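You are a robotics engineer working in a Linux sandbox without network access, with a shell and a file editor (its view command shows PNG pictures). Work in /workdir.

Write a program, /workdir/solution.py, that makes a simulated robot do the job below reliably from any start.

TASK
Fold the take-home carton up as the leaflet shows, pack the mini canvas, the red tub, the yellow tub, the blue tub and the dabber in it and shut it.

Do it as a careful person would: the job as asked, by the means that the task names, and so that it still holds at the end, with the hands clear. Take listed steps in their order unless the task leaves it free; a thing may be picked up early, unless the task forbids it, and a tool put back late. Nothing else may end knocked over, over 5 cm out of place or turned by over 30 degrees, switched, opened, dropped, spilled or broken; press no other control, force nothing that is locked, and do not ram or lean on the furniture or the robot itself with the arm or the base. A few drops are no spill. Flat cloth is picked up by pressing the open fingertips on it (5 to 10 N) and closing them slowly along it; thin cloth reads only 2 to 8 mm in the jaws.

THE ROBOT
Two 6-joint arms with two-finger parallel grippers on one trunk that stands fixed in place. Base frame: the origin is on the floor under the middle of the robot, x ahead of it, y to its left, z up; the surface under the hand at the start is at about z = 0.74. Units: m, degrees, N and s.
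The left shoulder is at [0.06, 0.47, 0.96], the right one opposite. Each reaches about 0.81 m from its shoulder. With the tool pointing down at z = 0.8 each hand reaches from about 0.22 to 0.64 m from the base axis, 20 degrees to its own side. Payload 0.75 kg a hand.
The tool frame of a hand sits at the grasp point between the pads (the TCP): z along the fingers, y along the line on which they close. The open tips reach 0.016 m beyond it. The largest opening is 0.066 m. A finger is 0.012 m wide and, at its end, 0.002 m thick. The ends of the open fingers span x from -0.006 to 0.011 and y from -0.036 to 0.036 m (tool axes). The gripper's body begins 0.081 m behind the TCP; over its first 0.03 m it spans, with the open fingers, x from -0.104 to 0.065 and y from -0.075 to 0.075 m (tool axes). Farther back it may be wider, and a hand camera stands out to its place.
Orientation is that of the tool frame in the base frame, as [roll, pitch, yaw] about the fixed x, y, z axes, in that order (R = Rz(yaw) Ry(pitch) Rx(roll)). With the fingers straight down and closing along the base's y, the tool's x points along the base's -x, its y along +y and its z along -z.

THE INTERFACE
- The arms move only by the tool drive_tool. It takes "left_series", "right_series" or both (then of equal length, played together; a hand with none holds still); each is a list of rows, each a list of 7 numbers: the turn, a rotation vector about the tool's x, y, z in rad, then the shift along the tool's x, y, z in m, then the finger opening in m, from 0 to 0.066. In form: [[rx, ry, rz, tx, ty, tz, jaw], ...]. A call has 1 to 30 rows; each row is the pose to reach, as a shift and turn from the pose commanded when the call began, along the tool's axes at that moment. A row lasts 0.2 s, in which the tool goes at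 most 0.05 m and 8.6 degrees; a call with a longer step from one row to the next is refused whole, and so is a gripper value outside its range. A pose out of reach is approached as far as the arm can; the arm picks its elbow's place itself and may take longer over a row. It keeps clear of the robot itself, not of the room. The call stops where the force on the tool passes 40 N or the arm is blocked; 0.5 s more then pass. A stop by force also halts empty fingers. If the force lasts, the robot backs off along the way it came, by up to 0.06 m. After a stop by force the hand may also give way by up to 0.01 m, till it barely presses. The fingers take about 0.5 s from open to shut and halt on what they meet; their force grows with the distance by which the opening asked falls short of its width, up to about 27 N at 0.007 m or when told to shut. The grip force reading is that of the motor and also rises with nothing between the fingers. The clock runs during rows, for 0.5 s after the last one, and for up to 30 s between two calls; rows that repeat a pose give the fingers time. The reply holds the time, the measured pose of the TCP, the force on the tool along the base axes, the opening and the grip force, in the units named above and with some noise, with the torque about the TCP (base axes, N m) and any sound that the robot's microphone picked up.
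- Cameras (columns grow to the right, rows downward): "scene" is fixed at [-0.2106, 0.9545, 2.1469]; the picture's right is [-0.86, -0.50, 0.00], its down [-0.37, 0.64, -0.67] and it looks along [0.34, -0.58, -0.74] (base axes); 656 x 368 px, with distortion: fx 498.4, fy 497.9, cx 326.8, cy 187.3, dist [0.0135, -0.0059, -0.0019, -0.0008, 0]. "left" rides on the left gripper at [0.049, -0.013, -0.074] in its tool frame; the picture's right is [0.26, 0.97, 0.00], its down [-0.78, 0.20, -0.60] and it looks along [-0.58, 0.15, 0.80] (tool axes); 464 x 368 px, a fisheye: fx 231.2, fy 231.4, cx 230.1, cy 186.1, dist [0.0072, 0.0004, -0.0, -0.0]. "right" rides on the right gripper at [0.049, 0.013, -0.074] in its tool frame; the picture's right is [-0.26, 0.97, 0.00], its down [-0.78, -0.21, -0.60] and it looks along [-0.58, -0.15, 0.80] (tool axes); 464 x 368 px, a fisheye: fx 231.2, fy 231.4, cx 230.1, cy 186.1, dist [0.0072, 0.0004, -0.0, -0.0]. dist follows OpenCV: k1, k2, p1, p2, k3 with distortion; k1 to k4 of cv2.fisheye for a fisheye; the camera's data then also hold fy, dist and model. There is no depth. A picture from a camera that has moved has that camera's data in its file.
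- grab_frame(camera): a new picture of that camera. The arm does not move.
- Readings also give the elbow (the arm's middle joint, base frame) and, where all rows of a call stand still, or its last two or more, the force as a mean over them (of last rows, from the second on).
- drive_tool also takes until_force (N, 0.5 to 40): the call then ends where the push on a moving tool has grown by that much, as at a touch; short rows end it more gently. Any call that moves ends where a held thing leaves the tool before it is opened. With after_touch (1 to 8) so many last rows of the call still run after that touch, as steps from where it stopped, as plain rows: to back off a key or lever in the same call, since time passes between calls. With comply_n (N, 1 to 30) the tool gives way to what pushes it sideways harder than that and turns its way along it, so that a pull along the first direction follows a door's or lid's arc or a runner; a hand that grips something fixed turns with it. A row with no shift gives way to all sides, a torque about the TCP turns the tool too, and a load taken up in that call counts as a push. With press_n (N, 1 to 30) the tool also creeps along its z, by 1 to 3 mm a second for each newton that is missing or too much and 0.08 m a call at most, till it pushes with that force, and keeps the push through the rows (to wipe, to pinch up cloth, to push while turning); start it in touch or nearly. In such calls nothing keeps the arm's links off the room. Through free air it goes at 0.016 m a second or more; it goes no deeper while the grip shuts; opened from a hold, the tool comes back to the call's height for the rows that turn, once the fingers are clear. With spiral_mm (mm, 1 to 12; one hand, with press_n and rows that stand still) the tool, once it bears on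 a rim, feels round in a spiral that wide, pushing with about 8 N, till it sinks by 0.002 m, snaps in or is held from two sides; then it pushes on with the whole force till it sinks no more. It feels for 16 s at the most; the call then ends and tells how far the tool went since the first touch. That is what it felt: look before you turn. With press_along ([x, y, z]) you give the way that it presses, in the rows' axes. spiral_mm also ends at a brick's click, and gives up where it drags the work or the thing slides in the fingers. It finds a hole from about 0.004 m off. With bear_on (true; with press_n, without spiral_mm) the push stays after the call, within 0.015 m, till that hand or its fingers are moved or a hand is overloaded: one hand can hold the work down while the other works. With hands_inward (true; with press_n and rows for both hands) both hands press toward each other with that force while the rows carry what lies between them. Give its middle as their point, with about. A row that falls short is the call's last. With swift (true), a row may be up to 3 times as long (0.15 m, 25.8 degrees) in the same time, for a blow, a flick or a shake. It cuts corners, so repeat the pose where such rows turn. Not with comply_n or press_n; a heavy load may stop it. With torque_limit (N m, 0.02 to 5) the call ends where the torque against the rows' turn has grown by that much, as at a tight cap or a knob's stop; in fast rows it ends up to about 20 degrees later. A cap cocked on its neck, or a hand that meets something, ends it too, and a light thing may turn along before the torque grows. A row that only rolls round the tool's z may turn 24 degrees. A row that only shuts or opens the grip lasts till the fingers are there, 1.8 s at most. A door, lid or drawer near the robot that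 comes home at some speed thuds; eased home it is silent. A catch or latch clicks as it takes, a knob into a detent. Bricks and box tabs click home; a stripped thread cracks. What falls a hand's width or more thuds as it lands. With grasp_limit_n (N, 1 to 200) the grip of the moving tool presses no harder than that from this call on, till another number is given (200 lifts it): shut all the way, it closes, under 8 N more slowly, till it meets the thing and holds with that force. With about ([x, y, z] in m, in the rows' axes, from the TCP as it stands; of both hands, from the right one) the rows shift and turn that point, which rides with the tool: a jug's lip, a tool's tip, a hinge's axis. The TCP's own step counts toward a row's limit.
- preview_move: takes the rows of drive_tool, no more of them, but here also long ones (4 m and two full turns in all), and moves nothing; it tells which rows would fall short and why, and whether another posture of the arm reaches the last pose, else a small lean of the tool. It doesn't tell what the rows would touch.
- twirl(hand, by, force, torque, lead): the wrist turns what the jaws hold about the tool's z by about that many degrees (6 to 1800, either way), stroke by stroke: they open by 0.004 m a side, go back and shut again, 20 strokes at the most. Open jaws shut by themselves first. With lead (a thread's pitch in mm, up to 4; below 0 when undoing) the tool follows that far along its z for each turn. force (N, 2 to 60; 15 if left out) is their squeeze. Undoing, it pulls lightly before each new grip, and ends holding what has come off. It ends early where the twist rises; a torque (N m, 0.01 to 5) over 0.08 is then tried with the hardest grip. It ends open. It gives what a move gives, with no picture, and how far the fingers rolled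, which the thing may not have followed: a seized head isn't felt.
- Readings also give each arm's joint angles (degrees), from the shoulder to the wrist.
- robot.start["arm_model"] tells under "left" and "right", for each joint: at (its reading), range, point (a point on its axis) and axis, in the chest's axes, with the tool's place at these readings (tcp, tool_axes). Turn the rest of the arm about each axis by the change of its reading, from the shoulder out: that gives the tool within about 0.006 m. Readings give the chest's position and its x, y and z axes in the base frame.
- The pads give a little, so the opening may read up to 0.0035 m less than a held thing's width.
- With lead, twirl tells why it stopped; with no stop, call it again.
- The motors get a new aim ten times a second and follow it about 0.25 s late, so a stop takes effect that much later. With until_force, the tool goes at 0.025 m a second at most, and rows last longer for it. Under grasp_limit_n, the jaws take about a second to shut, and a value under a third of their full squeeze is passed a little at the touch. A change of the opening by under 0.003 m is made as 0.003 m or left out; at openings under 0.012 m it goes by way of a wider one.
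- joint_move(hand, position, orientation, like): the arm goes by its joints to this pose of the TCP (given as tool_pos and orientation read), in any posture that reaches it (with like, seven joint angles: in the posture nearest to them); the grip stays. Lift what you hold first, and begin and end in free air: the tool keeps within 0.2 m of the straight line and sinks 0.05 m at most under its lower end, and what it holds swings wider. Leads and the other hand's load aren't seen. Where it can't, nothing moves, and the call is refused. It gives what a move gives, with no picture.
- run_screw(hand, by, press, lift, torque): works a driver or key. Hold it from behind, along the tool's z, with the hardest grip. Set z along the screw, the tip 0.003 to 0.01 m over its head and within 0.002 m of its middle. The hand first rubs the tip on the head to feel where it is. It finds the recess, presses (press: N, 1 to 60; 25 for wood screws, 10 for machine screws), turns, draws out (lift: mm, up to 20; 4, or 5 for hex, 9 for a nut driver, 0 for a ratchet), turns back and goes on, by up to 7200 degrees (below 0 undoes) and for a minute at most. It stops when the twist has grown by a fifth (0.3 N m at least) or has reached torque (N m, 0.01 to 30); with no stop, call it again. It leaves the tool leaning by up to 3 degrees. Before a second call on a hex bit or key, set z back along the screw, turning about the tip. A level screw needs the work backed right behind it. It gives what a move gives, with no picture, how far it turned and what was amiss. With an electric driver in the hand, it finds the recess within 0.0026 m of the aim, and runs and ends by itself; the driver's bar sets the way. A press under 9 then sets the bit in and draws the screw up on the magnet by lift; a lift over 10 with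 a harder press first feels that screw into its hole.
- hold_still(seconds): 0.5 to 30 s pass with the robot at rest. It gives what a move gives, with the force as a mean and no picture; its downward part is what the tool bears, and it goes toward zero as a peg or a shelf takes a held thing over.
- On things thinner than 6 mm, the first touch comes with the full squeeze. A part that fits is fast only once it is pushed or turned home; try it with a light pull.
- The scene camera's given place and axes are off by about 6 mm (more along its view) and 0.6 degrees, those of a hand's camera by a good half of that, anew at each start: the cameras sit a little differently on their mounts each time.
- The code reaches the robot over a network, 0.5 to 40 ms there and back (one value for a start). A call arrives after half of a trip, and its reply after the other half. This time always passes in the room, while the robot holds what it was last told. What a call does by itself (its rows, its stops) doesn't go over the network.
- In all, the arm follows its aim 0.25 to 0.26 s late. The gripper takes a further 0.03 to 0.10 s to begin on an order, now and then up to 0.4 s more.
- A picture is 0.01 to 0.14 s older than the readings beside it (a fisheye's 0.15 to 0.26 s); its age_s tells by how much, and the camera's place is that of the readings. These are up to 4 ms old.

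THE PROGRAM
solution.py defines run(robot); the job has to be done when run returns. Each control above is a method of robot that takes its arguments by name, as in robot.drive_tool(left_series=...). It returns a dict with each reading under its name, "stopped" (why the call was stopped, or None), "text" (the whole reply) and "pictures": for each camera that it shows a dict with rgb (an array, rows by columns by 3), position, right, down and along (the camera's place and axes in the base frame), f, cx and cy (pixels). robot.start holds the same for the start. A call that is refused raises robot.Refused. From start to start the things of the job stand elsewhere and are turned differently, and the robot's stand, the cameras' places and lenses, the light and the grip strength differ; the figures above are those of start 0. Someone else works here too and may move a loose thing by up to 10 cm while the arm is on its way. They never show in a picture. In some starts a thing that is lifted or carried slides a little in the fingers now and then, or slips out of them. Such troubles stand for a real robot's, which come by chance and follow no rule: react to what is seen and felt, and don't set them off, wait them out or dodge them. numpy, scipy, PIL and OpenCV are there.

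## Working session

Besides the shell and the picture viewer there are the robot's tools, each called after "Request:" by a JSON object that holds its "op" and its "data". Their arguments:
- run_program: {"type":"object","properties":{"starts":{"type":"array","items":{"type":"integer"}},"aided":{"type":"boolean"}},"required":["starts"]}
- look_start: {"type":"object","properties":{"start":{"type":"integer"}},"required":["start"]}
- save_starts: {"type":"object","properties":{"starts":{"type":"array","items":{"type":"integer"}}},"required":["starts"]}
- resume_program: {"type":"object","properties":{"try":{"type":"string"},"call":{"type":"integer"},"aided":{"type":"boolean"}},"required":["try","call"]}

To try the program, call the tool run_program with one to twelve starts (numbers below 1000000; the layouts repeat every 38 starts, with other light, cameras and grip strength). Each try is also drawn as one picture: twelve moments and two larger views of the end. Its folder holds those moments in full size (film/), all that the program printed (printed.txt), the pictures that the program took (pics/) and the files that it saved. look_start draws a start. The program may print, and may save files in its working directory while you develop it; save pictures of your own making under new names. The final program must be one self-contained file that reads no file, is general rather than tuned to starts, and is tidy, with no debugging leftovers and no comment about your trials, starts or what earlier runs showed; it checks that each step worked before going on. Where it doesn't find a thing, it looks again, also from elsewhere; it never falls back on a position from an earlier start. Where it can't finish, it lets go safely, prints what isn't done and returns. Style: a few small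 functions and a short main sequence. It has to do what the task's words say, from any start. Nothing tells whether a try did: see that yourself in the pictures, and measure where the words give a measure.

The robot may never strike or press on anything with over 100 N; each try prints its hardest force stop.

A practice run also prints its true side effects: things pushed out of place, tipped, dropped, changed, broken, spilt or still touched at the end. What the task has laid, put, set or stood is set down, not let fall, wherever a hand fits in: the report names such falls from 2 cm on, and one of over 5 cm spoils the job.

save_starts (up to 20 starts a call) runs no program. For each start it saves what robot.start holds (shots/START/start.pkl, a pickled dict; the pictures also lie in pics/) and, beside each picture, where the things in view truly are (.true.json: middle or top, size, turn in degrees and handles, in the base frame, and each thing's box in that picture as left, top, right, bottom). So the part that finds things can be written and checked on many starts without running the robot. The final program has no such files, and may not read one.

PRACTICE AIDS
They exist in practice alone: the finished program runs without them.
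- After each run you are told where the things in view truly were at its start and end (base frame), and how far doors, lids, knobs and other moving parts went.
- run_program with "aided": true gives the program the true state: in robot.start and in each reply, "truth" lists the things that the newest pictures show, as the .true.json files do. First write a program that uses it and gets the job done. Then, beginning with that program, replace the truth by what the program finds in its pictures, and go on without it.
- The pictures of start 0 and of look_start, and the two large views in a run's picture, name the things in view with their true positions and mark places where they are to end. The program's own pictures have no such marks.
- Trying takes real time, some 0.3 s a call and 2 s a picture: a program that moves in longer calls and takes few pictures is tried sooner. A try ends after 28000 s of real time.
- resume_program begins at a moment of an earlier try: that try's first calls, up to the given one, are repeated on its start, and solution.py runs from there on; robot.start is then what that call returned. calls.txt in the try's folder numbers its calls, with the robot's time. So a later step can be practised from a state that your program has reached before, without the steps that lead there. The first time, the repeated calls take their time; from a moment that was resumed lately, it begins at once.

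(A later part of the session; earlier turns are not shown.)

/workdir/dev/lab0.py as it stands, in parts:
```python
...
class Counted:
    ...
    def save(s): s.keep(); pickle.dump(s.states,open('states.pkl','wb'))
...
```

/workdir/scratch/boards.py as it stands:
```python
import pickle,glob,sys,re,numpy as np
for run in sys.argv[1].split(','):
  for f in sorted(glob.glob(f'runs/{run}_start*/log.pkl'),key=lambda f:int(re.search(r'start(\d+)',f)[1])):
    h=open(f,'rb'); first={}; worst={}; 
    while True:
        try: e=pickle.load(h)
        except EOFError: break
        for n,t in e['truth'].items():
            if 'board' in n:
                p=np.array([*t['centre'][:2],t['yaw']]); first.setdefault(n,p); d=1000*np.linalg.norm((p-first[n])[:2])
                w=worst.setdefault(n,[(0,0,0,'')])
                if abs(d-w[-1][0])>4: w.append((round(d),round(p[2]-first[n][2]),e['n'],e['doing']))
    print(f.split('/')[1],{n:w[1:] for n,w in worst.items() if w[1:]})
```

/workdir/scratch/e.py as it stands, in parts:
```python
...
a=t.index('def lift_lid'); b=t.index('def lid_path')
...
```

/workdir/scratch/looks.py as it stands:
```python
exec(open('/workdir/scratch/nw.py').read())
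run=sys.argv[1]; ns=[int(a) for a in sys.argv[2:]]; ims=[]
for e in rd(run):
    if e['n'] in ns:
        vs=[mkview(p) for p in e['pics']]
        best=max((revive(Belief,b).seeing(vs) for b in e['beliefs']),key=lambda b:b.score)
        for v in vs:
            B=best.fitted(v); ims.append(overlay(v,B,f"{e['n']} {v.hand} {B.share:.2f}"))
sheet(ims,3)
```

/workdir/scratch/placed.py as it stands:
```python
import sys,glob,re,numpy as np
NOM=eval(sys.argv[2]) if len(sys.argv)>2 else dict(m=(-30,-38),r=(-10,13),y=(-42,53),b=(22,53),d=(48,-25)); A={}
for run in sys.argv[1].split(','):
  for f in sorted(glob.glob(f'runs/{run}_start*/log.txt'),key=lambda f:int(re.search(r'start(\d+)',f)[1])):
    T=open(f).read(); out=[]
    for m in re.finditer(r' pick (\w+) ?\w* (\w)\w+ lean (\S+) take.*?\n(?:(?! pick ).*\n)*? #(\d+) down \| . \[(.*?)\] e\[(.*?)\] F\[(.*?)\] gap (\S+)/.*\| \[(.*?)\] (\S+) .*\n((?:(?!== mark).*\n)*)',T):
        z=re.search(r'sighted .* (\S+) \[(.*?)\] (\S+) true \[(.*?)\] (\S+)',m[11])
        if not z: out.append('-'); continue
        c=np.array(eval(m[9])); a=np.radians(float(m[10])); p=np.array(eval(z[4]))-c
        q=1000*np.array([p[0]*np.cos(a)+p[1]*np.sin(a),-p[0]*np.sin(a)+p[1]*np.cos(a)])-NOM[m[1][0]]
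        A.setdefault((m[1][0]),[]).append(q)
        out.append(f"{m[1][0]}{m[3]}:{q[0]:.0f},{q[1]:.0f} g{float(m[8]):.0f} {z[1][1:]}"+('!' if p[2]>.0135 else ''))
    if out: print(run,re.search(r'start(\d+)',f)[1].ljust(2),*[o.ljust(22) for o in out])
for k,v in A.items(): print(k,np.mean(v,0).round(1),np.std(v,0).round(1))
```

```bash
cd /workdir && for s in 85 77 93; do echo "=== $s"; grep -E '^ACT|^MOVE|GAVEUP|DONE|UPSET|FINISHED|ERROR|thud|click' runs/056_start$s/log.txt | cut -c1-120 | tr '\n' ';' ; echo; done; sed -n '/^DONE 3/,$p' runs/056_start85/log.txt | cut -c1-220; python3 scratch/placed.py 056 "dict(m=(-35,-39),r=(1,19),y=(-42,57),b=(43,57),d=(48,-28))"; python3 scratch/boards.py 056
```

```text
=== 85
MOVE slide [ 0.39 -0.13] 5;ACT sideR lift 4.9;ACT sideR lay 10.9;ACT sideL lift 1.6;ACT sideL lay 8.5;ACT fearR fold_ear 6.1;ACT fearL fold_ear 6.0;MOVE carry [ 0.385 -0.07 ] 6;ACT bearR fold_ear 6.6;MOVE carry [ 0.405 -0.09 ] -4;ACT bearL fold_ear 6.7;ACT front lift 11.0;ACT front crease_lip 4.4;ACT front roll_front 7.7;   !! 324 heard: click, click;DONE 0 447;MOVE carry [ 0.37  -0.135] -1;ACT wingR lift 4.9;ACT wingR lay 10.6;ACT wingL lift 2.3;MOVE carry [ 0.39  -0.135] -1;ACT wingL lay 8.8;ACT flap lift 5.7;ACT flap lay 5.7;DONE 1 669;MOVE carry [ 0.385 -0.085] 0;ACT back lift_lid 8.7;ACT back raise_back 5.3;DONE 2 729;ACT mini canvas search 4;ACT mini canvas pick 14.4;ACT mini canvas place 4;ACT red tub pick 9.4;ACT red tub place 4;ACT yellow tub pick 10.0;ACT yellow tub place 4;ACT blue tub pick 4.3;ACT blue tub place 4;ACT dabber pick 13.8;ACT dabber place 4;DONE 3 834;ACT lid shut 13.6;DONE 4 868;FINISHED;
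=== 77
MOVE slide [ 0.39 -0.11] -5;ACT sideR lift 5.4;ACT sideR lay 11.7;ACT sideL lift 2.8;ACT sideL lift 3.7;ACT sideL lay 7.8;ACT fearR fold_ear 5.9;ACT fearL fold_ear 2.4;MOVE carry [ 0.385 -0.07 ] 6;ACT bearR fold_ear 7.1;MOVE carry [ 0.405 -0.05 ] -4;ACT bearL fold_ear 4.9;ACT front lift 12.0;ACT front crease_lip 4.3;ACT front roll_front 10.2;ACT front roll_front 4.7;   !! 385 heard: click, click;DONE 0 511;MOVE carry [ 0.37  -0.135] -1;ACT wingR lift 4.9;ACT wingR lay 10.8;ACT wingL lift 2.7;UPSET 464 a pose was out of reach;ACT wingL lift 2.8;UPSET 479 a pose was out of reach;ACT wingL lift 2.2;UPSET 506 a pose was out of reach;MOVE carry [ 0.39  -0.135] -1;ACT wingL lift 5.3;UPSET 537 stopped in row 4 (left hand): the force on the tool passed its limit at 40 N (the readings are from after the ;ACT wingL lift 4.8;UPSET 557 stopped in row 4 (left hand): the force on the tool passed its limit at 40 N (the readings are from after the ;ACT wingL lift 2.1;UPSET 578 stopped in row 4 (left hand): the force on the tool passed its limit at 40 N (the readings are from after the ;ACT wingL lift 1.9;ACT wingL lay 8.4;ACT flap lift 5.1;ACT flap lay 5.2;DONE 1 863;MOVE carry [ 0.385 -0.085] 0;ACT back lift_lid 6.9;ACT back raise_back 2.5;UPSET 728 stopped in row 2 (left hand): the force on the tool passed its limit at 41 N (the readings are from after the ;ACT back raise_back 2.9;DONE 2 942;ACT mini canvas search 4;ACT mini canvas pick 14.4;ACT mini canvas place 4;ACT red tub pick 9.7;ACT red tub place 4;ACT yellow tub pick 10.3;ACT yellow tub place 4;ACT blue tub pick 4.4;ACT blue tub place 4;ACT dabber pick 13.7;ACT dabber place 4;DONE 3 1042;ACT lid shut 13.6;DONE 4 1078;FINISHED;
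=== 93
ACT sideR lift 1.9;ACT sideR lift 2.1;UPSET 62 stopped in row 4 (left hand): the force on the tool passed its limit at 40 N (the readings are from after the s;MOVE slide [ 0.39 -0.09] -15;ACT sideR lift 6.2;ACT sideR lay 10.8;MOVE carry [ 0.39 -0.07] 5;ACT sideL lift 5.0;ACT sideL lay 8.9;ACT fearR fold_ear 8.4;ACT fearL fold_ear 6.3;ACT bearR fold_ear 2.2;MOVE carry [ 0.405 -0.05 ] -4;ACT bearL fold_ear 5.0;ACT front lift 12.0;ACT front lift 11.4;ACT front crease_lip 2.3;ACT front roll_front 7.7;UPSET 370 stopped in row 1 (right hand): the force on the tool passed its limit at 40 N (the readings are from after the;ACT front roll_front 7.7;UPSET 385 stopped in row 1 (right hand): the force on the tool passed its limit at 40 N (the readings are from after the;ACT front roll_front 5.2;UPSET 401 stopped in row 3 (right hand): the force on the tool passed its limit at 40 N (the readings are from after the;ACT front roll_front 5.2;   !! 442 heard: click, click;DONE 0 586;MOVE carry [ 0.37  -0.135] -1;ACT wingR lift 4.9;ACT wingR lay 10.4;ACT wingL lift 4.4;ACT wingL lay 4.3;ACT flap lift 5.7;ACT flap lay 8.1;DONE 1 790;MOVE carry [ 0.385 -0.085] 0;ACT back lift_lid 7.4;ACT back raise_back 6.1;DONE 2 850;ACT mini canvas search 4;ACT mini canvas pick 14.4;ACT mini canvas place 4;ACT red tub pick 10.6;ACT red tub place 4;ACT yellow tub pick 10.4;ACT yellow tub place 4;ACT blue tub pick 7.3;ACT blue tub place 4;ACT dabber pick 13.8;ACT dabber place 4;DONE 3 956;ACT lid shut 13.5;DONE 4 992;FINISHED;
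DONE 3 834
== mark 658 lid
ACT lid shut 13.6
 stances front r along 0 lean 0 tilt 0 side -1 score 13.6; back l along 0 lean 0 tilt 0 side 1 score 14.5;
 see 661 rl 0.83 0.79x193 0.83x408 top+6 inner-7 flap+4
 #665 swing | l [3 192 188] e[3 4 -1] F[1 0 -5] gap 0.0/25 | hold 7 | lid=2 | [0.388, -0.085, 0.741] -2.0 0
 #666 swing | l [-4 104 73] e[-4 -2 -1] F[-4 6 3] gap 0.0/25 | hold 6 | back=79 | [0.389, -0.085, 0.741] -2.0 0
 #667 swing | l [4 68 92] e[3 4 -1] F[-7 10 1] gap 0.0/26 | hold 8 | back=91 lid=25 | [0.388, -0.085, 0.743] -2.0 1
 #668 swing | l [-1 76 57] e[-1 -1 -3] F[-6 6 5] gap 64.8/1 | hold 6 | lid=51 | [0.386, -0.087, 0.741] -1.0 0
 #669 swing | l [-1 74 52] e[-1 0 -1] F[-5 6 5] gap 64.8/0 | hold 6 | lid=59 | [0.386, -0.087, 0.741] -1.0 0
 see 672 lr 0.74 0.64x47 0.74x186 top+6 flap+5
== mark 672 ajar
 #674 first | r [2 -95 126] e[2 3 1] F[-6 -3 2] gap 0.0/25 | hold 9 | lid=61 | [0.387, -0.087, 0.741] -2.0 0
 #675 tuck | r [0 -74 98] e[0 6 3] F[-7 -6 3] gap 0.0/25 | l [5 79 50] e[-0 0 -3] F[-4 6 2] gap 64.3/0 | lid=63 flap=104 | [0.386, -0.084, 0.741] -2.0 0
 #676 tuck | r [-1 -72 67] e[-1 6 0] F[-1 -6 6] gap 0.0/24 | l [1 66 46] e[1 -5 2] F[-2 12 10] gap 65.0/2 | back=88 lid=73 flap=119 | [0.382, -0.09, 0.741] -2.0 0
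 #677 tuck | r [-3 -78 41] e[-2 6 -3] F[3 -0 5] gap 0.0/25 | l [-1 67 38] e[-2 -4 2] F[-1 4 9] gap 65.5/3 | back=86 lid=83 flap=111 bearL=89 bearR=89 | [0.381, -0.09, 0.741] -2.0 0
 #678 tuck | r [-3 -78 41] e[-2 8 -3] F[7 7 2] gap 0.0/24 | l [-3 69 37] e[-3 -2 2] F[-1 -0 14] gap 66.0/5 | | [0.381, -0.09, 0.741] -2.0 0
 #679 in | r [-49 -144 119] e[1 -0 3] F[5 3 -4] gap 65.5/0 | hold 5 | lid=90 flap=89 | [0.379, -0.089, 0.741] -1.0 0
 see 681 lr 0.83 0.81x54 0.83x217 top+6 lid-4 flap-5 bearL+8 bearR+7 mm+9
 #682 home | l [0 78 29] e[1 6 -2] F[2 -0 13] gap 65.5/3 | lid=91 | [0.379, -0.089, 0.741] -1.0 0
 #684 off | l [-0 123 78] e[0 6 -2] F[6 -6 -5] gap 64.6/0 | | [0.378, -0.088, 0.741] -1.0 0
 see 687 lr 0.89 0.86x88 0.89x277 top+7 inner-6 lid-4 flap-4 bearL+7 bearR+7 mm+8
  -> 687 t=868 [ 0.386 -0.086] 0 top=90(83) inner=90(96) back=91(87) lid=88(92) flap=84(88) bearL=97(90) bearR=97(90)
DONE 4 868
FINISHED
== mark 687 end
056 77 m0:1,4 g50 .66         r-27:-2,4 g35 .54      y-15:2,2 g35 .48       b-15:5,3 g35 .52       d0:3,-4 g16 .59       
056 81 m0:2,8 g50 .69         r-27:-4,17 g32 .51     y0:-10,9 g35 .49       b-15:8,12 g35 .50      y0:-2,7 g35 .53       
056 82 m0:-2,8 g49 .68        r-27:0,16 g34 .51      y-15:2,11 g34 .37      b-15:-2,4 g35 .52      d0:1,4 g16 .73        
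056 83 m0:3,-0 g50 .69        r-27:5,12 g35 .52      y-15:2,4 g35 .49       b-15:3,4 g35 .51       d0:-1,-4 g16 .72      
056 85 m0:-3,6 g50 .68        r-27:-1,11 g35 .52     y-15:-6,8 g34 .43      b-15:7,8 g35 .47       d0:-3,-15 g16 .62     
056 86 m0:-3,6 g49 .70        r-27:1,6 g35 .53       y0:2,5 g34 .47         b-15:1,1 g35 .53       d0:1,-7 g16 .62       
056 87 m0:6,2 g50 .69         r-27:0,7 g35 .54       y0:-1,2 g35 .51        b-15:-2,2 g35 .52      d0:3,-4 g16 .52       
056 92 m0:-3,4 g50 .68        r-27:2,8 g35 .51       y-15:-4,0 g35 .44      b-27:7,2 g35 .52       d0:1,-4 g16 .68       
056 93 m0:-5,7 g49 .66        r-27:0,6 g35 .55       y-15:3,3 g35 .49       b-15:0,2 g35 .54       d0:-3,-13 g16 .64     
056 94 m0:0,-0 g49 .66        r-27:3,-2 g35 .55      y-15:-1,-4 g35 .51     b-15:-0,2 g35 .53      d0:-1,12 g16 .51      
056 95 m0:3,-1 g49 .68        r-27:-2,9 g34 .51      y-15:2,5 g35 .42       b-15:-0,5 g35 .50      d0:3,-9 g16 .64       
m [0.  3.9] [3.1 3.1]
r [0.2 8.6] [2.5 5.2]
y [-0.9  4.3] [3.9 4.1]
b [2.4 4.1] [3.5 3.1]
d [ 0.4 -4.5] [2.3 7.4]
056_start77 {}
056_start81 {'canvas board': [(15, 1, 679, 'crease_lip'), (9, 0, 1036, 'search')], 'tub board': [(4, 1, 221, 'carry'), (9, 1, 824, 'lay'), (17, 3, 888, 'carry')]}
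056_start82 {'tub board': [(25, 11, 689, 'search')]}
056_start83 {'canvas board': [(8, 4, 150, 'fold_ear')]}
056_start85 {}
056_start86 {'canvas board': [(8, 0, 695, 'pick')]}
056_start87 {}
056_start89 {'tub board': [(5, 1, 565, 'lift'), (13, 3, 659, 'search')]}
056_start92 {'tub board': [(4, -1, 329, 'lift')]}
056_start93 {'canvas board': [(13, -3, 206, 'fold_ear'), (19, -1, 674, 'search')]}
056_start94 {}
056_start95 {'tub board': [(5, 2, 601, 'pick')]}
```

```bash
cd /workdir && ls runs/056_start85 runs/056_start85/film | head -40; sed -n 1,60p src/03_model.py; for s in 77 82 83 85 86 87 92 93 94 95; do grep -E "^ #[0-9]+ (home|in) " runs/056_start$s/log.txt | cut -c1-150 | tr '\n' ' '; echo; tail -4 runs/056_start$s/log.txt | head -1; done
```

```text
runs/056_start85:
calls.txt
film
film.png
log.pkl
log.txt
pics
printed.txt
solution.py
states.pkl

runs/056_start85/film:
00_0s.png
01_43s.png
02_78s.png
03_102s.png
04_146s.png
05_211s.png
06_311s.png
07_430s.png
08_593s.png
09_692s.png
10_809s.png
11_871s.png
# ---------------------------------------------------------------- The carton's build
# Its frame lies under the middle of the base, with y toward the lid. L and R are its left and right as seen from the front
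# wall; fear and bear are the front and back ears.

CARD = 0.0028
SPAN = dict(side=48.5, front=48.2, top=6.8, inner=44.6, back=48., lid=183.2, wing=40.6, flap=38.7)
SLOTS = [np.array([(k * 33, -92.1), (k * 69.5, -92.1), (k * 69.5, -87.3), (k * 33, -87.3)][::-k]) / 1000 for k in (-1, 1)]


def cut_blank():
    """For each panel its parent, a point on its crease, the crease's axis and its outline on the flat blank."""
    middle = dict(base=(None, 0, 1, [(91.5, -96.5), (91.5, 96.5)]),
                  front=('base', -96.5, -1, [(93.6, -144.7), (93.6, -96.5)]),
                  top=('front', -144.7, -1, [(89.7, -151.5), (90, -144.7)]),
                  inner=('top', -151.5, -1, [(32.5, -196.1), (35, -199), (66, -199), (68.5, -196.1), (86.6, -196.1), (89.7, -151.5)]),
                  back=('base', 96.5, 1, [(92, 96.5), (92, 144.5)]),
                  lid=('back', 144.5, 1, [(86.7, 144.5), (86.7, 327.7)]),
                  flap=('lid', 327.7, 1, [(81.5, 327.7), (69.5, 366.4)]))
    right = dict(side=('base', (91.5, 0), (0, -1), [(91.5, -93.3), (140, -93.3), (140, 93.3), (91.5, 93.3)]),
                 fear=('side', (0, -93.3), (-1, 0), [(95.3, -152), (128, -152), (138.1, -133), (138.1, -93.3), (95.3, -93.3)]),
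                 bear=('side', (0, 93.3), (1, 0), [(95.3, 93.3), (138.1, 93.3), (138.1, 128), (128, 147.1), (95.3, 147.1)]),
                 wing=('lid', (86.7, 0), (0, -1), [(86.7, 149.2), (97, 152.4), (107, 160.6), (117, 173.6), (127.3, 193), (127.3, 304.5), (86.7, 320.2)]))
    panels = {name: (parent, (0, y), (sense, 0), half + [(-u, v) for u, v in half[::-1]]) for name, (parent, y, sense, half) in middle.items()}
    for (end, k), (name, (parent, point, axis, outline)) in itertools.product((('L', -1), ('R', 1)), right.items()):
        panels[name + end] = parent + end * (parent in right), (k * point[0], point[1]), (axis[0], k * axis[1]), [(k * u, v) for u, v in outline][::k]
    return {name: (parent, np.array([*point, 500 * CARD]) / 1000, np.array([*axis, 0.]), np.array(outline) / 1000)
            for name, (parent, point, axis, outline) in panels.items()}


PANELS = cut_blank()
NAMES = list(PANELS)
HINGES = NAMES[1:]


def lineage(name):
    return [] if name == 'base' else lineage(PANELS[name][0]) + [name]


def fold(angles):
    """Each panel's pose in the carton's frame at these crease angles."""
    frames = {'base': np.eye(4)}
    for name in HINGES:
        parent, point, axis, _ = PANELS[name]
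        frames[name] = frames[parent] @ about(point, axis, angles.get(name, 0.))
    return frames


def hull(outline):
    """Outward normals and distances of the lines that bound an outline."""
    planes = ConvexHull(outline).equations
    return planes[:, :2], -planes[:, 2]


def beyond(bounds, points):
    """How far points lie outside a hull, seen from above; below 0 inside it."""
    return (points[..., :2] @ bounds[0].T - bounds[1]).max(-1)


MOVED_BY = np.array([[hinge in lineage(name) for hinge in HINGES] for name in NAMES])
HULLS = [hull(PANELS[name][3]) for name in NAMES]
 #867 in | r [-49 -147 119] e[1 -4 3] F[6 3 -5] gap 65.8/0 | hold 5 | lid=87 flap=90 | [0.402, -0.082, 0.741] 1.0 0  #870 home | l [-8 75 28] e[-5 3 -4] F[-8 12 19] gap 65.0/3 | back=91 lid=91 bearL=94 bearR=94 | [0.412, -0.087, 0.741] 2.0 0 
  -> 875 t=1078 [ 0.416 -0.088] 2 top=90(79) inner=90(100) back=90(88) lid=90(93) flap=90(86) bearL=90(91) wingL=90(nan) sideR=92(nan) bearR=90(91) wingR=90(nan)
 #801 in | r [-49 -143 118] e[1 -1 2] F[5 3 -4] gap 66.0/0 | hold 8 | lid=94 | [0.395, -0.098, 0.741] -1.0 0  #804 home | l [1 77 28] e[1 5 -3] F[-4 9 20] gap 65.6/3 | back=91 lid=92 bearL=92 | [0.396, -0.099, 0.741] -1.0 0 
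  -> 809 t=1064 [ 0.395 -0.096] 0 back=93(88) lid=88(94) flap=68(86)
 #682 in | r [-49 -146 118] e[1 -3 2] F[6 2 -4] gap 65.9/0 | hold 7 | lid=94 bearL=89 | [0.375, -0.091, 0.741] 2.0 0  #685 home | l [-2 76 28] e[-2 4 -2] F[5 -7 6] gap 65.5/4 | | [0.375, -0.089, 0.741] 2.0 0 
  -> 690 t=886 [ 0.378 -0.086] 2 top=90(81) inner=90(98) back=91(88) lid=88(94) flap=67(85) bearL=97(89) bearR=97(90)
 #679 in | r [-49 -144 119] e[1 -0 3] F[5 3 -4] gap 65.5/0 | hold 5 | lid=90 flap=89 | [0.379, -0.089, 0.741] -1.0 0  #682 home | l [0 78 29] e[1 6 -2] F[2 -0 13] gap 65.5/3 | lid=91 | [0.379, -0.089, 0.741] -1.0 0 
  -> 687 t=868 [ 0.386 -0.086] 0 top=90(83) inner=90(96) back=91(87) lid=88(92) flap=84(88) bearL=97(90) bearR=97(90)
 #751 in | r [-48 -147 118] e[2 -4 2] F[6 3 -4] gap 66.0/0 | hold 5 | lid=89 flap=89 | [0.392, -0.083, 0.741] 2.0 0  #754 home | l [0 77 30] e[0 5 -1] F[-8 10 16] gap 65.0/3 | back=91 lid=92 bearL=92 bearR=92 | [0.395, -0.084, 0.741] 2.0 0 
  -> 759 t=949 [ 0.398 -0.082] 3 top=90(83) back=90(88) lid=90(94) flap=90(86) bearL=90(90) wingL=88(nan) bearR=90(90) wingR=90(nan)
 #728 in | r [-47 -145 120] e[3 -3 3] F[5 3 -4] gap 66.1/0 | hold 4 | lid=88 flap=90 | [0.384, -0.083, 0.741] -1.0 0  #731 home | l [-7 72 28] e[-7 -0 -3] F[-3 4 20] gap 65.2/4 | back=91 lid=92 | [0.384, -0.083, 0.741] -1.0 0 
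  -> 736 t=924 [ 0.391 -0.083] 0 top=90(81) inner=90(98) back=92(88) lid=86(94) flap=70(85) bearL=96(90) bearR=97(90)
 #684 in | r [-48 -146 119] e[2 -4 3] F[6 3 -4] gap 66.0/0 | hold 8 | lid=92 bearL=89 | [0.382, -0.089, 0.741] 3.0 0  #687 home | l [3 77 27] e[3 5 -3] F[8 -8 6] gap 65.4/3 | lid=94 | [0.381, -0.086, 0.741] 3.0 0 
  -> 692 t=868 [ 0.389 -0.083] 4 top=90(80) inner=90(99) back=91(88) lid=88(94) flap=68(85) bearL=96(89) bearR=97(90)
 #785 in | r [-50 -145 119] e[-0 -2 3] F[6 2 -4] gap 65.9/0 | hold 7 | lid=90 flap=89 | [0.376, -0.093, 0.741] 3.0 0  #788 home | l [-1 75 29] e[-1 3 -3] F[3 -2 10] gap 65.2/4 | lid=94 | [0.376, -0.092, 0.741] 3.0 0 
  -> 793 t=992 [ 0.384 -0.088] 4 top=90(84) back=91(88) lid=88(94) flap=90(85) bearL=90(90) wingL=81(nan) bearR=91(90) wingR=90(nan)
 #676 in | r [-50 -144 117] e[-0 -1 1] F[5 3 -4] gap 66.1/0 | hold 6 | lid=92 flap=88 wingR=95 | [0.37, -0.087, 0.741] 0.0 0  #679 home | l [-1 76 28] e[-1 4 -3] F[2 -1 16] gap 65.8/4 | back=90 bearR=92 | [0.37, -0.087, 0.741] 0.0 0 
  -> 684 t=855 [ 0.379 -0.084] 1 top=90(82) inner=90(97) back=90(88) lid=89(94) flap=58(85) bearL=96(89) bearR=98(90)
 #675 in | r [-49 -146 117] e[1 -3 1] F[6 3 -4] gap 65.8/0 | hold 7 | lid=90 flap=89 bearL=89 bearR=89 wingR=96 | [0.395, -0.091, 0.741] 1.0 0  #678 home | l [-4 72 31] e[-3 1 -0] F[-8 9 20] gap 65.0/4 | back=91 lid=92 bearL=91 bearR=91 | [0.396, -0.091, 0.741] 1.0 0 
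  -> 683 t=854 [ 0.402 -0.087] 1 top=90(83) inner=90(96) back=94(88) lid=84(94) flap=72(85) bearL=98(90) bearR=97(90)
```

```bash
cd /workdir && python3 - <<'E'
from PIL import Image
import glob
ims=[]
for s in (85,77,86):
    p=sorted(glob.glob(f'runs/056_start{s}/pics/*_right.png'))
    ims+= [Image.open(x).rotate(180) for x in p[-3:]][1:]
    ims.append(Image.open(sorted(glob.glob(f'runs/056_start{s}/pics/*_left.png'))[-1]).rotate(180))
im=Image.new('RGB',(464*3,368*3))
for k,i in enumerate(ims): im.paste(i,(464*(k%3),368*(k//3)))
im.save('scratch/a.png')
E
tail -30 runs/056_start85/printed.txt | cut -c1-600
```

```text
(no output)
```

View /workdir/scratch/a.png

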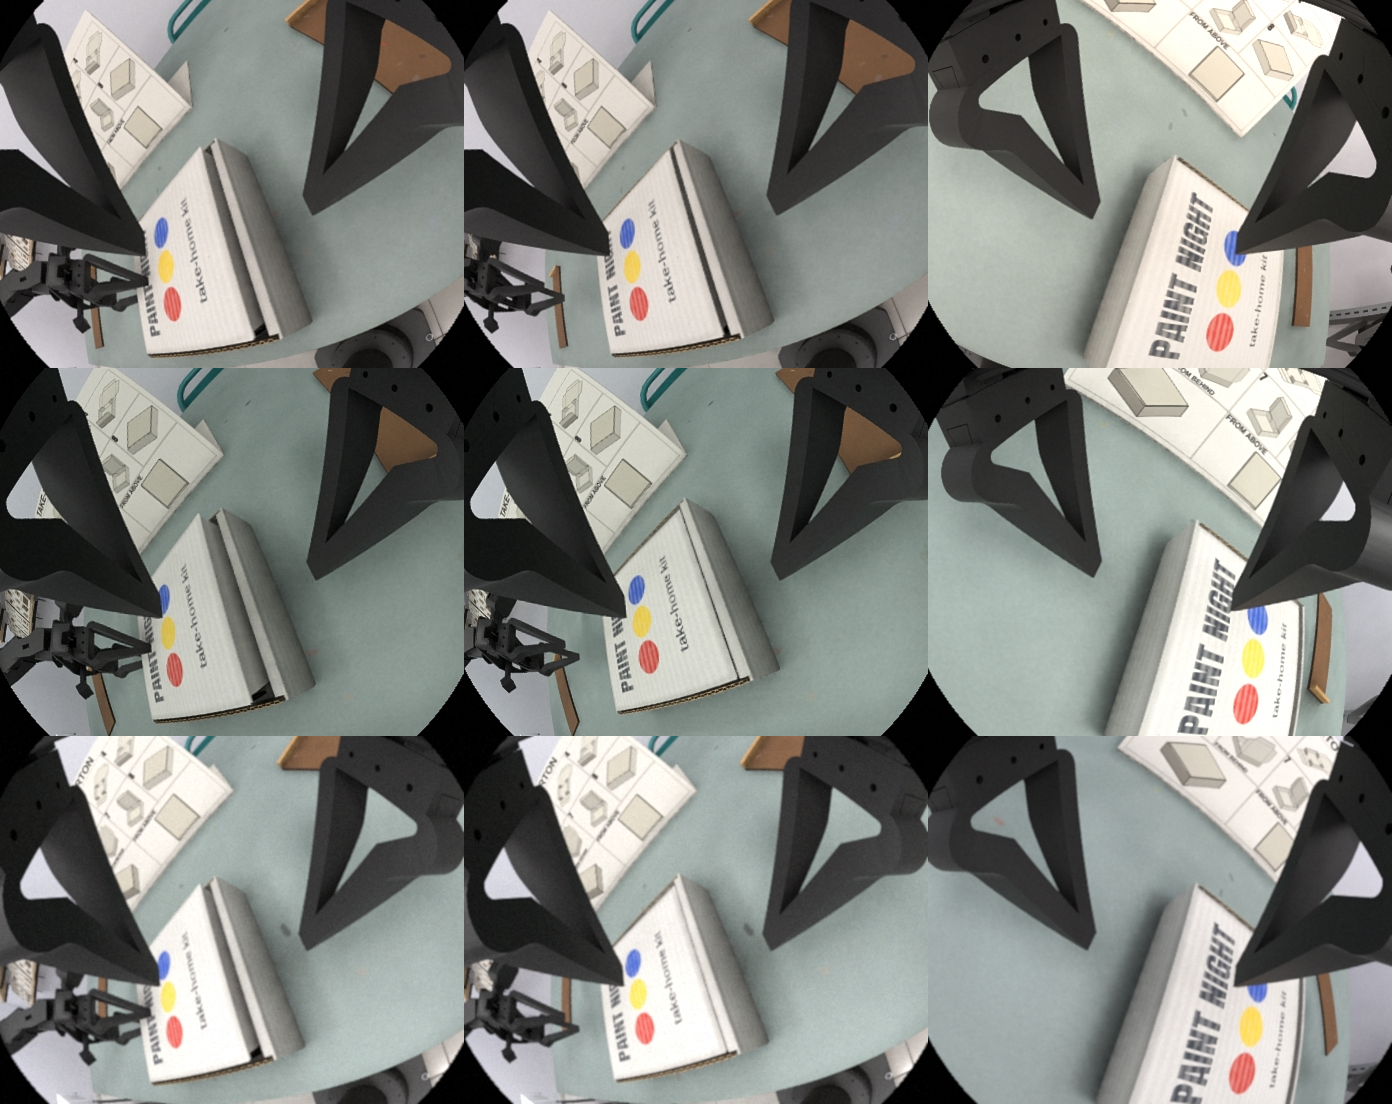

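```bash
cd /workdir && cat src/08_plan.py; cat src/05_track.py
```

```text
# ---------------------------------------------------------------- Choosing how the hands stand

LEANS = (-30, -18, -8, 8, 18, 30)
FRAIL = ('fearR', 'fearL', 'bearR', 'bearL', 'wingR', 'wingL')


class Stance:
    """A hand astride a crease. Places are in mm: x outward from the crease, y along it, z up from the parent panel.
    The hand leans along the crease and tilts across it; side says which finger is the outer one."""

    def __init__(self, rig, hand, name, along, lean, tilt, side):
        self.rig, self.hand, self.name, self.along, self.lean, self.tilt, self.side = rig, hand, name, along, lean, tilt, side
        self.key, self.frame, self.score = (rig.doing, hand, name, lean, side), None, -np.inf

    def locate(self, panels):
        parent, point, axis, _ = PANELS[self.name]
        out = np.cross(Z, axis)
        self.frame = panels[NAMES.index(parent)] @ pose(np.column_stack([out, -axis, Z]), point + abs(axis) * self.along / 1000 + Z * CARD / 2)

    def look(self, **doubts):
        self.rig.check(self.hand, **doubts)
        self.locate(self.rig.belief.frames())

    def enter(self, row):
        self.rig.enter({self.hand: row})

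    def axes(self, tilt=0.):
        return rot(Y, -self.tilt - tilt) @ rot(X, self.lean) @ downward(self.side * X)

    def row(self, finger, x, z, gap, tilt=0., push=STILL, y=0., jaw=None):
        """Puts the inner (-1) or outer (1) fingertip, or their middle (0), at a place; tilt leans the wrist inward."""
        R = self.axes(tilt)
        corner = TIP + [-0.0049 * np.clip(R[2, 0] * 12, -1, 1), finger * self.side * gap / 2000, 0]
        return self.frame @ pose(R, np.array([x, y, z]) / 1000 - R @ corner), max(0, gap if jaw is None else jaw) / 1000, self.frame[:3, :3] @ push

    def bulge(self, finger, toward, depth):
        """How far the finger's last stretch stands out from its tip in a direction."""
        R = self.axes()
        foot = 3.7 - 4.9 * np.clip(R[2, 0] * 12, -1, 1)
        corners = [(x - foot, finger * self.side * y, -d) for d in (0, depth) for x in (-1.2 - .346 * d, 8.6 + .209 * d) for y in (.092 * d, 2.2 + .406 * d)]
        return (corners @ R.T @ toward).max()


def some(rows):
    return [rows[k] for k in sorted({round(k) for k in np.linspace(0, len(rows) - 1, 6)})]


def strained(hand, row):
    """The pose that has to be commanded for a row's push."""
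    q = solve(hand, row[0])
    return chain(hand, q + row[2] @ jacobian(hand, q)[3:, :6] / STIFFNESS)[0]


def ease(hand, rows):
    """A score for how far these rows keep the arm from its limits; it is good above 4 and doubtful below 0."""
    play = comfort(hand, [row[0] for row in rows])
    return min(15, play, 4 * play - 9)


def finger_room(rig, T, gap, card):
    """The least distance in mm from the fingers to the boards, the robot's stand and some points of the card."""
    tips, shanks = fingertips(T, gap), fingertips(shifted(T, -0.07 * T[:3, 2]), gap + 0.04)
    stand = self_room(np.vstack([tips, shanks]), np.array([0.006, 0.006, 0.03, 0.03]), ())
    return min(rig.off_boards(tips) - 6, stand, 1000 * norm(card[:, None] - apply(T, [-0.025 * Z, -0.045 * Z])).min(initial=1) - 15)


def choose(rig, hand, name, path, alongs, tilts=(0,), leans=LEANS, cost=0.12, beside=(), later=None, clear_of=()):
    """The stance in which a path leaves the arm the most play, beside the other hand's rows and with the fingers clear of some panels.
    Early places and tilts, small leans and untried stances are preferred."""
    panels, hurdles = rig.belief.frames(), rig.belief.guessing(later or {}).frames()
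    card = rig.belief.points()[np.isin(EDGE_PANEL, [NAMES.index(panel) for panel in clear_of])]
    commanded = [balls(other(hand), strained(other(hand), row)) for row in beside]
    beside, best, bar = [balls(other(hand), row[0]) for row in beside], None, -np.inf
    for along, tilt, lean, side in itertools.product(alongs, tilts, sorted(leans, key=abs), (1, -1)):
        stance = Stance(rig, hand, name, along, lean, tilt, side)
        price, stale = cost * abs(lean) + min(2, 20 * cost) * tilts.index(tilt) + abs(along - alongs[0]) / 20, 2 * min(2, rig.tried[stance.key])
        if 15 - price - stale < bar:
            continue
        stance.locate(panels)
        rows = path(stance)
        price += abs(solve(hand, rows[0][0]) - rig.arm[hand].q).max() / 100
        stance.score = ease(hand, rows) - price
        for row in some(rows):
            if stance.score - stale > bar:
                room = min(rig.room(hand, row[0], hurdles, beside), finger_room(rig, *row[:2], card), self_room(*balls(hand, strained(hand, row)), commanded) + 8)
                stance.score = min(stance.score, room / 2 - price)
        if stance.score - stale > bar:
            best, bar = stance, stance.score - stale
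    return best


def approach(rig, places):
    """Brings the open hands over the first rows of their stances, by so many mm, and checks the carton from there."""
    rig.tried.update(stance.key for stance in places)
    print(' stances', *[f'{s.name} {s.hand[0]} along {s.along:.0f} lean {s.lean} tilt {s.tilt} side {s.side} score {s.score:.1f};' for s in places]) #dev
    rig.travel({stance.hand: rig.above(row[0], height) for stance, (row, height) in places.items()})
    rig.check(*(stance.hand for stance in places))
    for stance in places:
        stance.locate(rig.belief.frames())


def bear(rig, hand, reading):
    """Presses down where a hand stands till the arm's force reading is about that."""
    arm = rig.arm[hand]
    for _ in range(4):
        force = max(2, norm(arm.push))
        more = np.clip(0.6 * (reading - norm(arm.force)), -3, min(7, 22 - force))
        if abs(more) < 1.5:
            break
        rig.drive({hand: [(None, arm.jaw, -(force + more) * Z)]})


def brace(row, force):
    """The holding hand's push against the working hand's row."""
    return -force * Z - 0.7 * row[2] * [1, 1, 0]


class Team:
    """One hand works at a crease while the shut fingertips of the other hold the carton down on the table.
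    hold gives a crease, places along it and a distance inside it for that hand."""

    def __init__(self, rig, hand, name, path, alongs, hold, hold_tilts=(0, 15, -15, 30, -30, 42, -42), later=None, **ranges):
        self.rig, self.hand, self.arm, self.force, self.reading = rig, hand, rig.arm[hand], 0., 0.
        self.inside = hold[2] if callable(hold[2]) else lambda stance: hold[2]

        def worker(beside): return choose(rig, hand, name, path, alongs, beside=beside, later=later, **ranges)

        def holder(rows, beside):
            push = brace(max(rows, key=lambda row: norm(row[2][:2])), 10)
            def spot(stance): return [(*stance.row(1, -self.inside(stance), 0, 0)[:2], push)]
            stance = choose(rig, other(hand), hold[0], spot, hold[1], hold_tilts, (-42, -30, -15, 0, 15, 30, 42), 0.03, beside, later, FRAIL)
            return stance, spot(stance)

        def worse(pair): return min(stance.score for stance in pair)

        alone, pairs = path(worker(())), []
        for beside in (some(alone), ()):
            if not pairs or worse(pairs[0]) < 4:
                first = worker(holder(alone, beside)[1])
                second, spot = holder(path(first), some(path(first)))
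                pairs.append((first if first.score > 5 else worker(spot), second))
        self.worker, self.holder = max(pairs, key=worse)
        self.score = min(self.worker.score, self.holder.score, 500 * (apply(self.held()[0], TIP)[0] - rig.near_edge - 0.006))

    def held(self, height=0., force=0.):
        return self.holder.row(1, -self.inside(self.holder), height, 0, push=-force * Z)

    def begin(self, row, height=40, reading=25):
        """Brings the working hand over its first row, presses the carton down and looks where that has left it."""
        rig, hand = self.rig, self.holder.hand
        approach(rig, {self.worker: (row, height), self.holder: (self.held(), 65)})
        landing = [self.held(height) for height in (35, 15, 9, 5, 2)] + [self.held(0, force) for force in (1, 2.5, 4)]
        rig.drive({hand: landing}, jaws_first=True, grasp_limit_n=200)
        if (rig.tool(hand) - self.held()[0])[2, 3] > 0.009:
            raise Upset('the holding hand has landed on an edge')
        bear(rig, hand, reading)
        self.force, self.reading = norm(rig.arm[hand].push), reading
        self.worker.look(shift=0.006)

    def miss(self):
        """How far the working hand is short of its aim, in mm: outward as the real part, upward as the imaginary one."""
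        x, _, z = (apply(self.rig.wanted(self.hand), TIP) - apply(self.rig.tool(self.hand), TIP)) @ self.worker.frame[:3, :3]
        return 1000 * complex(x, z)

    def skew(self):
        """By how much a push has to lean along the crease to aim at the holding hand, so that it does not turn the carton."""
        x, y, _ = (apply(self.rig.tool(self.holder.hand), TIP) - apply(self.rig.tool(self.hand), TIP)) @ self.worker.frame[:3, :3]
        return y / abs(x)

    def shake_off(self):
        """Rocks the working hand and lifts it further, for as long as the card clings to its fingers."""
        for _ in range(4):
            if norm(self.arm.force) < 12 and abs(self.miss()) < 15:
                break
            T = self.rig.wanted(self.hand)
            rocked = [about(apply(T, TIP), self.worker.frame[:3, 0], angle) @ T for angle in (12, -12, 0)]
            self.work([(at, self.arm.jaw, STILL) for at in (*rocked, raised(T, 15))], tag='SHAKE')

    def work(self, rows, every=99, tag='', **options):
        """Drives the working hand under load, so many rows at a time, and braces the carton against it."""
        for k in range(0, len(rows), every):
            if k and norm(self.arm.force) < 22:
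                self.arm.catch_up(0.7, 3)
            part = rows[k:k + every]
            braced = [(None, 0, brace(row, self.force)) for row in part]
            self.rig.drive({self.hand: part, self.holder.hand: braced}, **options)
            if tag: self.rig.state(f'{tag} /{self.force:.0f}', self.hand, self.holder.hand) #dev
            self.force = min(25, self.force + np.clip(0.5 * (self.reading - 2 - norm(self.rig.arm[self.holder.hand].force)), 0, 3))
        self.arm.trim = np.zeros(6)
# ---------------------------------------------------------------- Keeping track of the carton

class Belief:
    """A Kalman filter over the carton's pose, its crease angles and the errors of both arms."""
    ANGLES, ARM = slice(6, 20), {'left': slice(20, 29), 'right': slice(29, 38)}

    def __init__(self):
        self.start, self.x = on_table(0, 0, 0), np.zeros(38)
        self.P = np.diag(np.square([0.003] * 20 + [*np.radians([0.5, 0.6, 0.8, 2, 2, 2]), 0.002, 0.002, 0.002] * 2))
        self.views, self.score, self.edges, self.found = None, 0., np.zeros(len(NAMES)), np.zeros(len(NAMES))

    @property
    def share(self): return self.found.sum() / (self.edges.sum() + 5)
    def carton(self): return turned(self.start, self.x[:3], self.x[3:6])
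    def angles(self): return dict(zip(HINGES, np.degrees(self.x[self.ANGLES])))
    def frames(self): return self.carton() @ np.array([*fold(self.angles()).values()])
    def loosen(self, part, sd): self.P[part, part] += np.diag(np.square(sd))

    def points(self):
        frames = self.frames()[EDGE_PANEL]
        return np.einsum('nij,nj->ni', frames[:, :3, :3], EDGE_POINT) + frames[:, :3, 3]

    def anew(self, parts=(), values=(), sds=()):
        """A copy with some parts of the state set afresh."""
        new = Belief()
        new.start, new.x, new.P = self.start, self.x.copy(), self.P.copy()
        for i, value, sd in zip(parts, values, sds):
            new.P[i, :] = new.P[:, i] = 0
            new.x[i], new.P[i, i] = value, sd ** 2
        return new

    def guessing(self, angles, sd=7):
        return self.anew([6 + HINGES.index(name) for name in angles], np.radians([*angles.values()]), [np.radians(sd)] * len(angles))

    def jostled(self, shift):
        """A copy in which the carton may have been pushed by about this much."""
        new = self.anew()
        new.loosen(slice(2, 5), [5 * shift, shift, shift])
        return new

    def placed(self, T, shift=0.012, turn=3):
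        """A copy in which the carton lies flat on the table within about this much of a pose."""
        new = self.anew(range(6), [0] * 6, [0.003, 0.003, np.radians(turn), shift, shift, 0.0003])
        new.start = on_table(*T[:2, 3], yaw_of(T))
        return new

    def true_tool(self, hand, T, q, sense=1):
        """Where a tool that is read at T really is; with sense -1, the reverse."""
        error = sense * jacobian(hand, q) @ self.x[self.ARM[hand]]
        return turned(T, error[:3], error[3:])

    def eye(self, view):
        return self.true_tool(view.hand, view.read, view.q) @ view.camera.mount

    def sight(self, view):
        """The edges in view: pixel, normal, kind (face, far side of a cut, fold, flat crease), whether they lie against the
        table, the derivative of their shift by the state, their panel and their weight."""
        frames, eye, project = self.frames(), self.eye(view), view.camera.project
        R, top, crease = frames[EDGE_PANEL, :3, :3], EDGE_POINT[:, 2] > 0, EDGE_CREASE >= 0
        bend = np.where(crease, self.x[5 + EDGE_CREASE], 0)
        out, up = np.einsum('nij,nj->ni', R, EDGE_OUT), R[:, :, 2] * np.where(top, 1, -1)[:, None]
        p = self.points() - out * (top * np.tan(np.clip(bend, 0, 2.1) / 2) * CARD / 2)[:, None]
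        uv, far = project(p, eye), norm(eye[:3, 3] - p)
        face, cut = (((eye[:3, 3] - p) * normal).sum(1) / far > 0.05 for normal in (up, out))
        k = np.flatnonzero((face | cut & ~crease) & (uv > 3).all(1) & (uv < np.subtract(view.rgb.shape[1::-1], 4)).all(1) & (p[:, 2] > TABLE_Z - 0.02))
        k = k[view.fingers[uv[k, 1].astype(int), uv[k, 0].astype(int)] == 0]
        hits = panel_hits(frames, eye[:3, 3], p[k])
        for own in (EDGE_PANEL, np.where(crease, EDGE_CREASE, EDGE_PANEL)):
            hits[own[k], np.arange(len(k))] = np.inf
        clear = hits.min(0) > 1 - 0.0005 / far[k]
        k, backed = k[clear], np.isfinite(hits.min(0)[clear])
        p, uv, face, cut, crease, bend, out, up = (a[k] for a in (p, uv, face, cut, crease, bend, out, up))
        by_shift = np.stack([(project(p + 1e-4 * e, eye) - uv) / 1e-4 for e in np.eye(3)], -1)
        along = np.einsum('nij,nj->ni', by_shift, np.cross(up, out))
        normal = along[:, ::-1] * [1, -1] / norm(along)[:, None]
        normal *= np.sign(np.einsum('ni,nij,nj->n', normal, by_shift, np.where(face[:, None], out, up)))[:, None]
        g = np.einsum('ni,nij->nj', normal, by_shift)
        J = np.zeros((len(k), 38))
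        J[:, :6] = np.c_[np.cross(p - frames[0, :3, 3], g), g]
        for j, name in enumerate(HINGES):
            J[:, 6 + j] = MOVED_BY[EDGE_PANEL[k], j] * (np.cross(p - apply(frames[j + 1], PANELS[name][1]), g) @ frames[j + 1, :3, :3] @ PANELS[name][2])
        J[:, self.ARM[view.hand]] = -np.c_[np.cross(p - view.read[:3, 3], g), g] @ jacobian(view.hand, view.q)
        kind = np.where(crease, np.where(abs(bend) < 0.45, 3, 2), np.where(face, np.where(cut | ~backed, 0, 2), 1))
        thin = abs((g * up).sum(1)) * CARD < 2.5
        outline = ~backed & (kind != 3) & (~cut | crease | thin & (p[:, 2] > TABLE_Z + 0.015))
        weight = np.clip(norm(along) / 800, 0, 1) * ~(thin & (kind == 1)) * np.array([1, 0.5, 0.5, 0.25])[kind]
        return [a[weight > 0] for a in (uv, normal, kind, outline, J, EDGE_PANEL[k], weight)]

    def fitted(self, view):
        """A copy that is fitted to a picture, with each panel's edges in view, those that were found, and a score to compare guesses by."""
        new, info = self.anew(), np.linalg.inv(self.P)
        for doubt in (1, 0.6, 0.35, 0.2, 0.12, 0.07, 0.04, 0, 0):
            uv, normal, kind, outline, J, panel, weight = new.sight(view)
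            if len(uv) < 15:
                return self.anew()
            sd = np.clip(doubt * np.sqrt(((J @ self.P) * J).sum(1)), 0, 20) + 0.8
            d, strength, hidden = view.edge_profiles(uv, normal, kind, outline, int(min(40, 2.5 * np.percentile(sd, 90))))
            before, after = np.roll(strength, 1, 1), np.roll(strength, -1, 1)
            likely = ((strength >= before) & (strength > after) & (abs(d) < d[-1])) * np.clip((strength - 0.012) / 0.08, 0, 1) * (1 + strength)
            at = d + (d[1] - d[0]) * np.clip((after - before) / (2 * (2 * strength - before - after) + 1e-6), -0.5, 0.5)
            weight, change = weight * ~hidden, np.zeros(38)
            for _ in range(4):
                pull = likely * np.exp(-0.5 * ((at - (J @ change)[:, None]) / sd[:, None]) ** 2)
                total = pull.sum(1)
                trust = weight / (total + 0.15) / (2 * sd) ** 2
                A = J.T @ (J * (trust * total)[:, None]) + info
                change = np.linalg.solve(A, J.T @ (trust * (pull * at).sum(1)) - info @ (new.x - self.x))
            new.x += change
        P, moved = np.linalg.inv(A), new.x - self.x
        new.edges, new.found = (np.bincount(panel, part, len(NAMES)) for part in (weight, weight * (total > 0.15)))
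        new.P, new.score = (P + P.T) / 2, (1.7 * new.found - 0.7 * new.edges).sum() - 0.5 * moved @ info @ moved
        new.debug = uv, normal, kind, hidden, total, (pull * at).sum(1) / (total + 1e-9) #dev
        return new

    def seeing(self, views):
        """A copy that is fitted to those of the pictures that bear it out."""
        new, fits = self.anew(), []
        for view in views:
            fits.append(new.fitted(view))
            new = fits[-1] if fits[-1].share > 0.45 else new
        new.views = views
        new.score, new.edges, new.found = (sum(parts) for parts in zip(*((fit.score, fit.edges, fit.found) for fit in fits)))
        new.fits = " ".join(f"{fit.share:.2f}x{fit.edges.sum():.0f}" for fit in fits) #dev
        return new

    def mended(self, views, fixed):
        """This fitted belief, or a clearly better one with other angles for the panels that fit worst."""
        best, lack = self, (self.edges - 1.3 * self.found) * [name in HINGES and name not in fixed for name in NAMES]
        for i in [i for i in lack.argsort()[:-3:-1] if lack[i] > 3]:
            angles = best.angles()[NAMES[i]] + np.array([0, -14, 14, -30, 30, -48])
            same, *others = (best.guessing({NAMES[i]: angle}, 6).seeing(views) for angle in angles[(angles > -25) & (angles < 115) | (angles == angles[0])])
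            rivals = [rival for rival in others if rival.found[i] > max(same.found[i] + 4, 0.75 * rival.edges[i]) and rival.score > same.score + 6]
            best = max(rivals, key=lambda belief: belief.score, default=same if same.found[i] > best.found[i] + 4 else best)
        return best
```

```bash
cd /workdir && python3 scratch/looks.py 056_start81 1143 1160 1166
```

```text
(no output)
```

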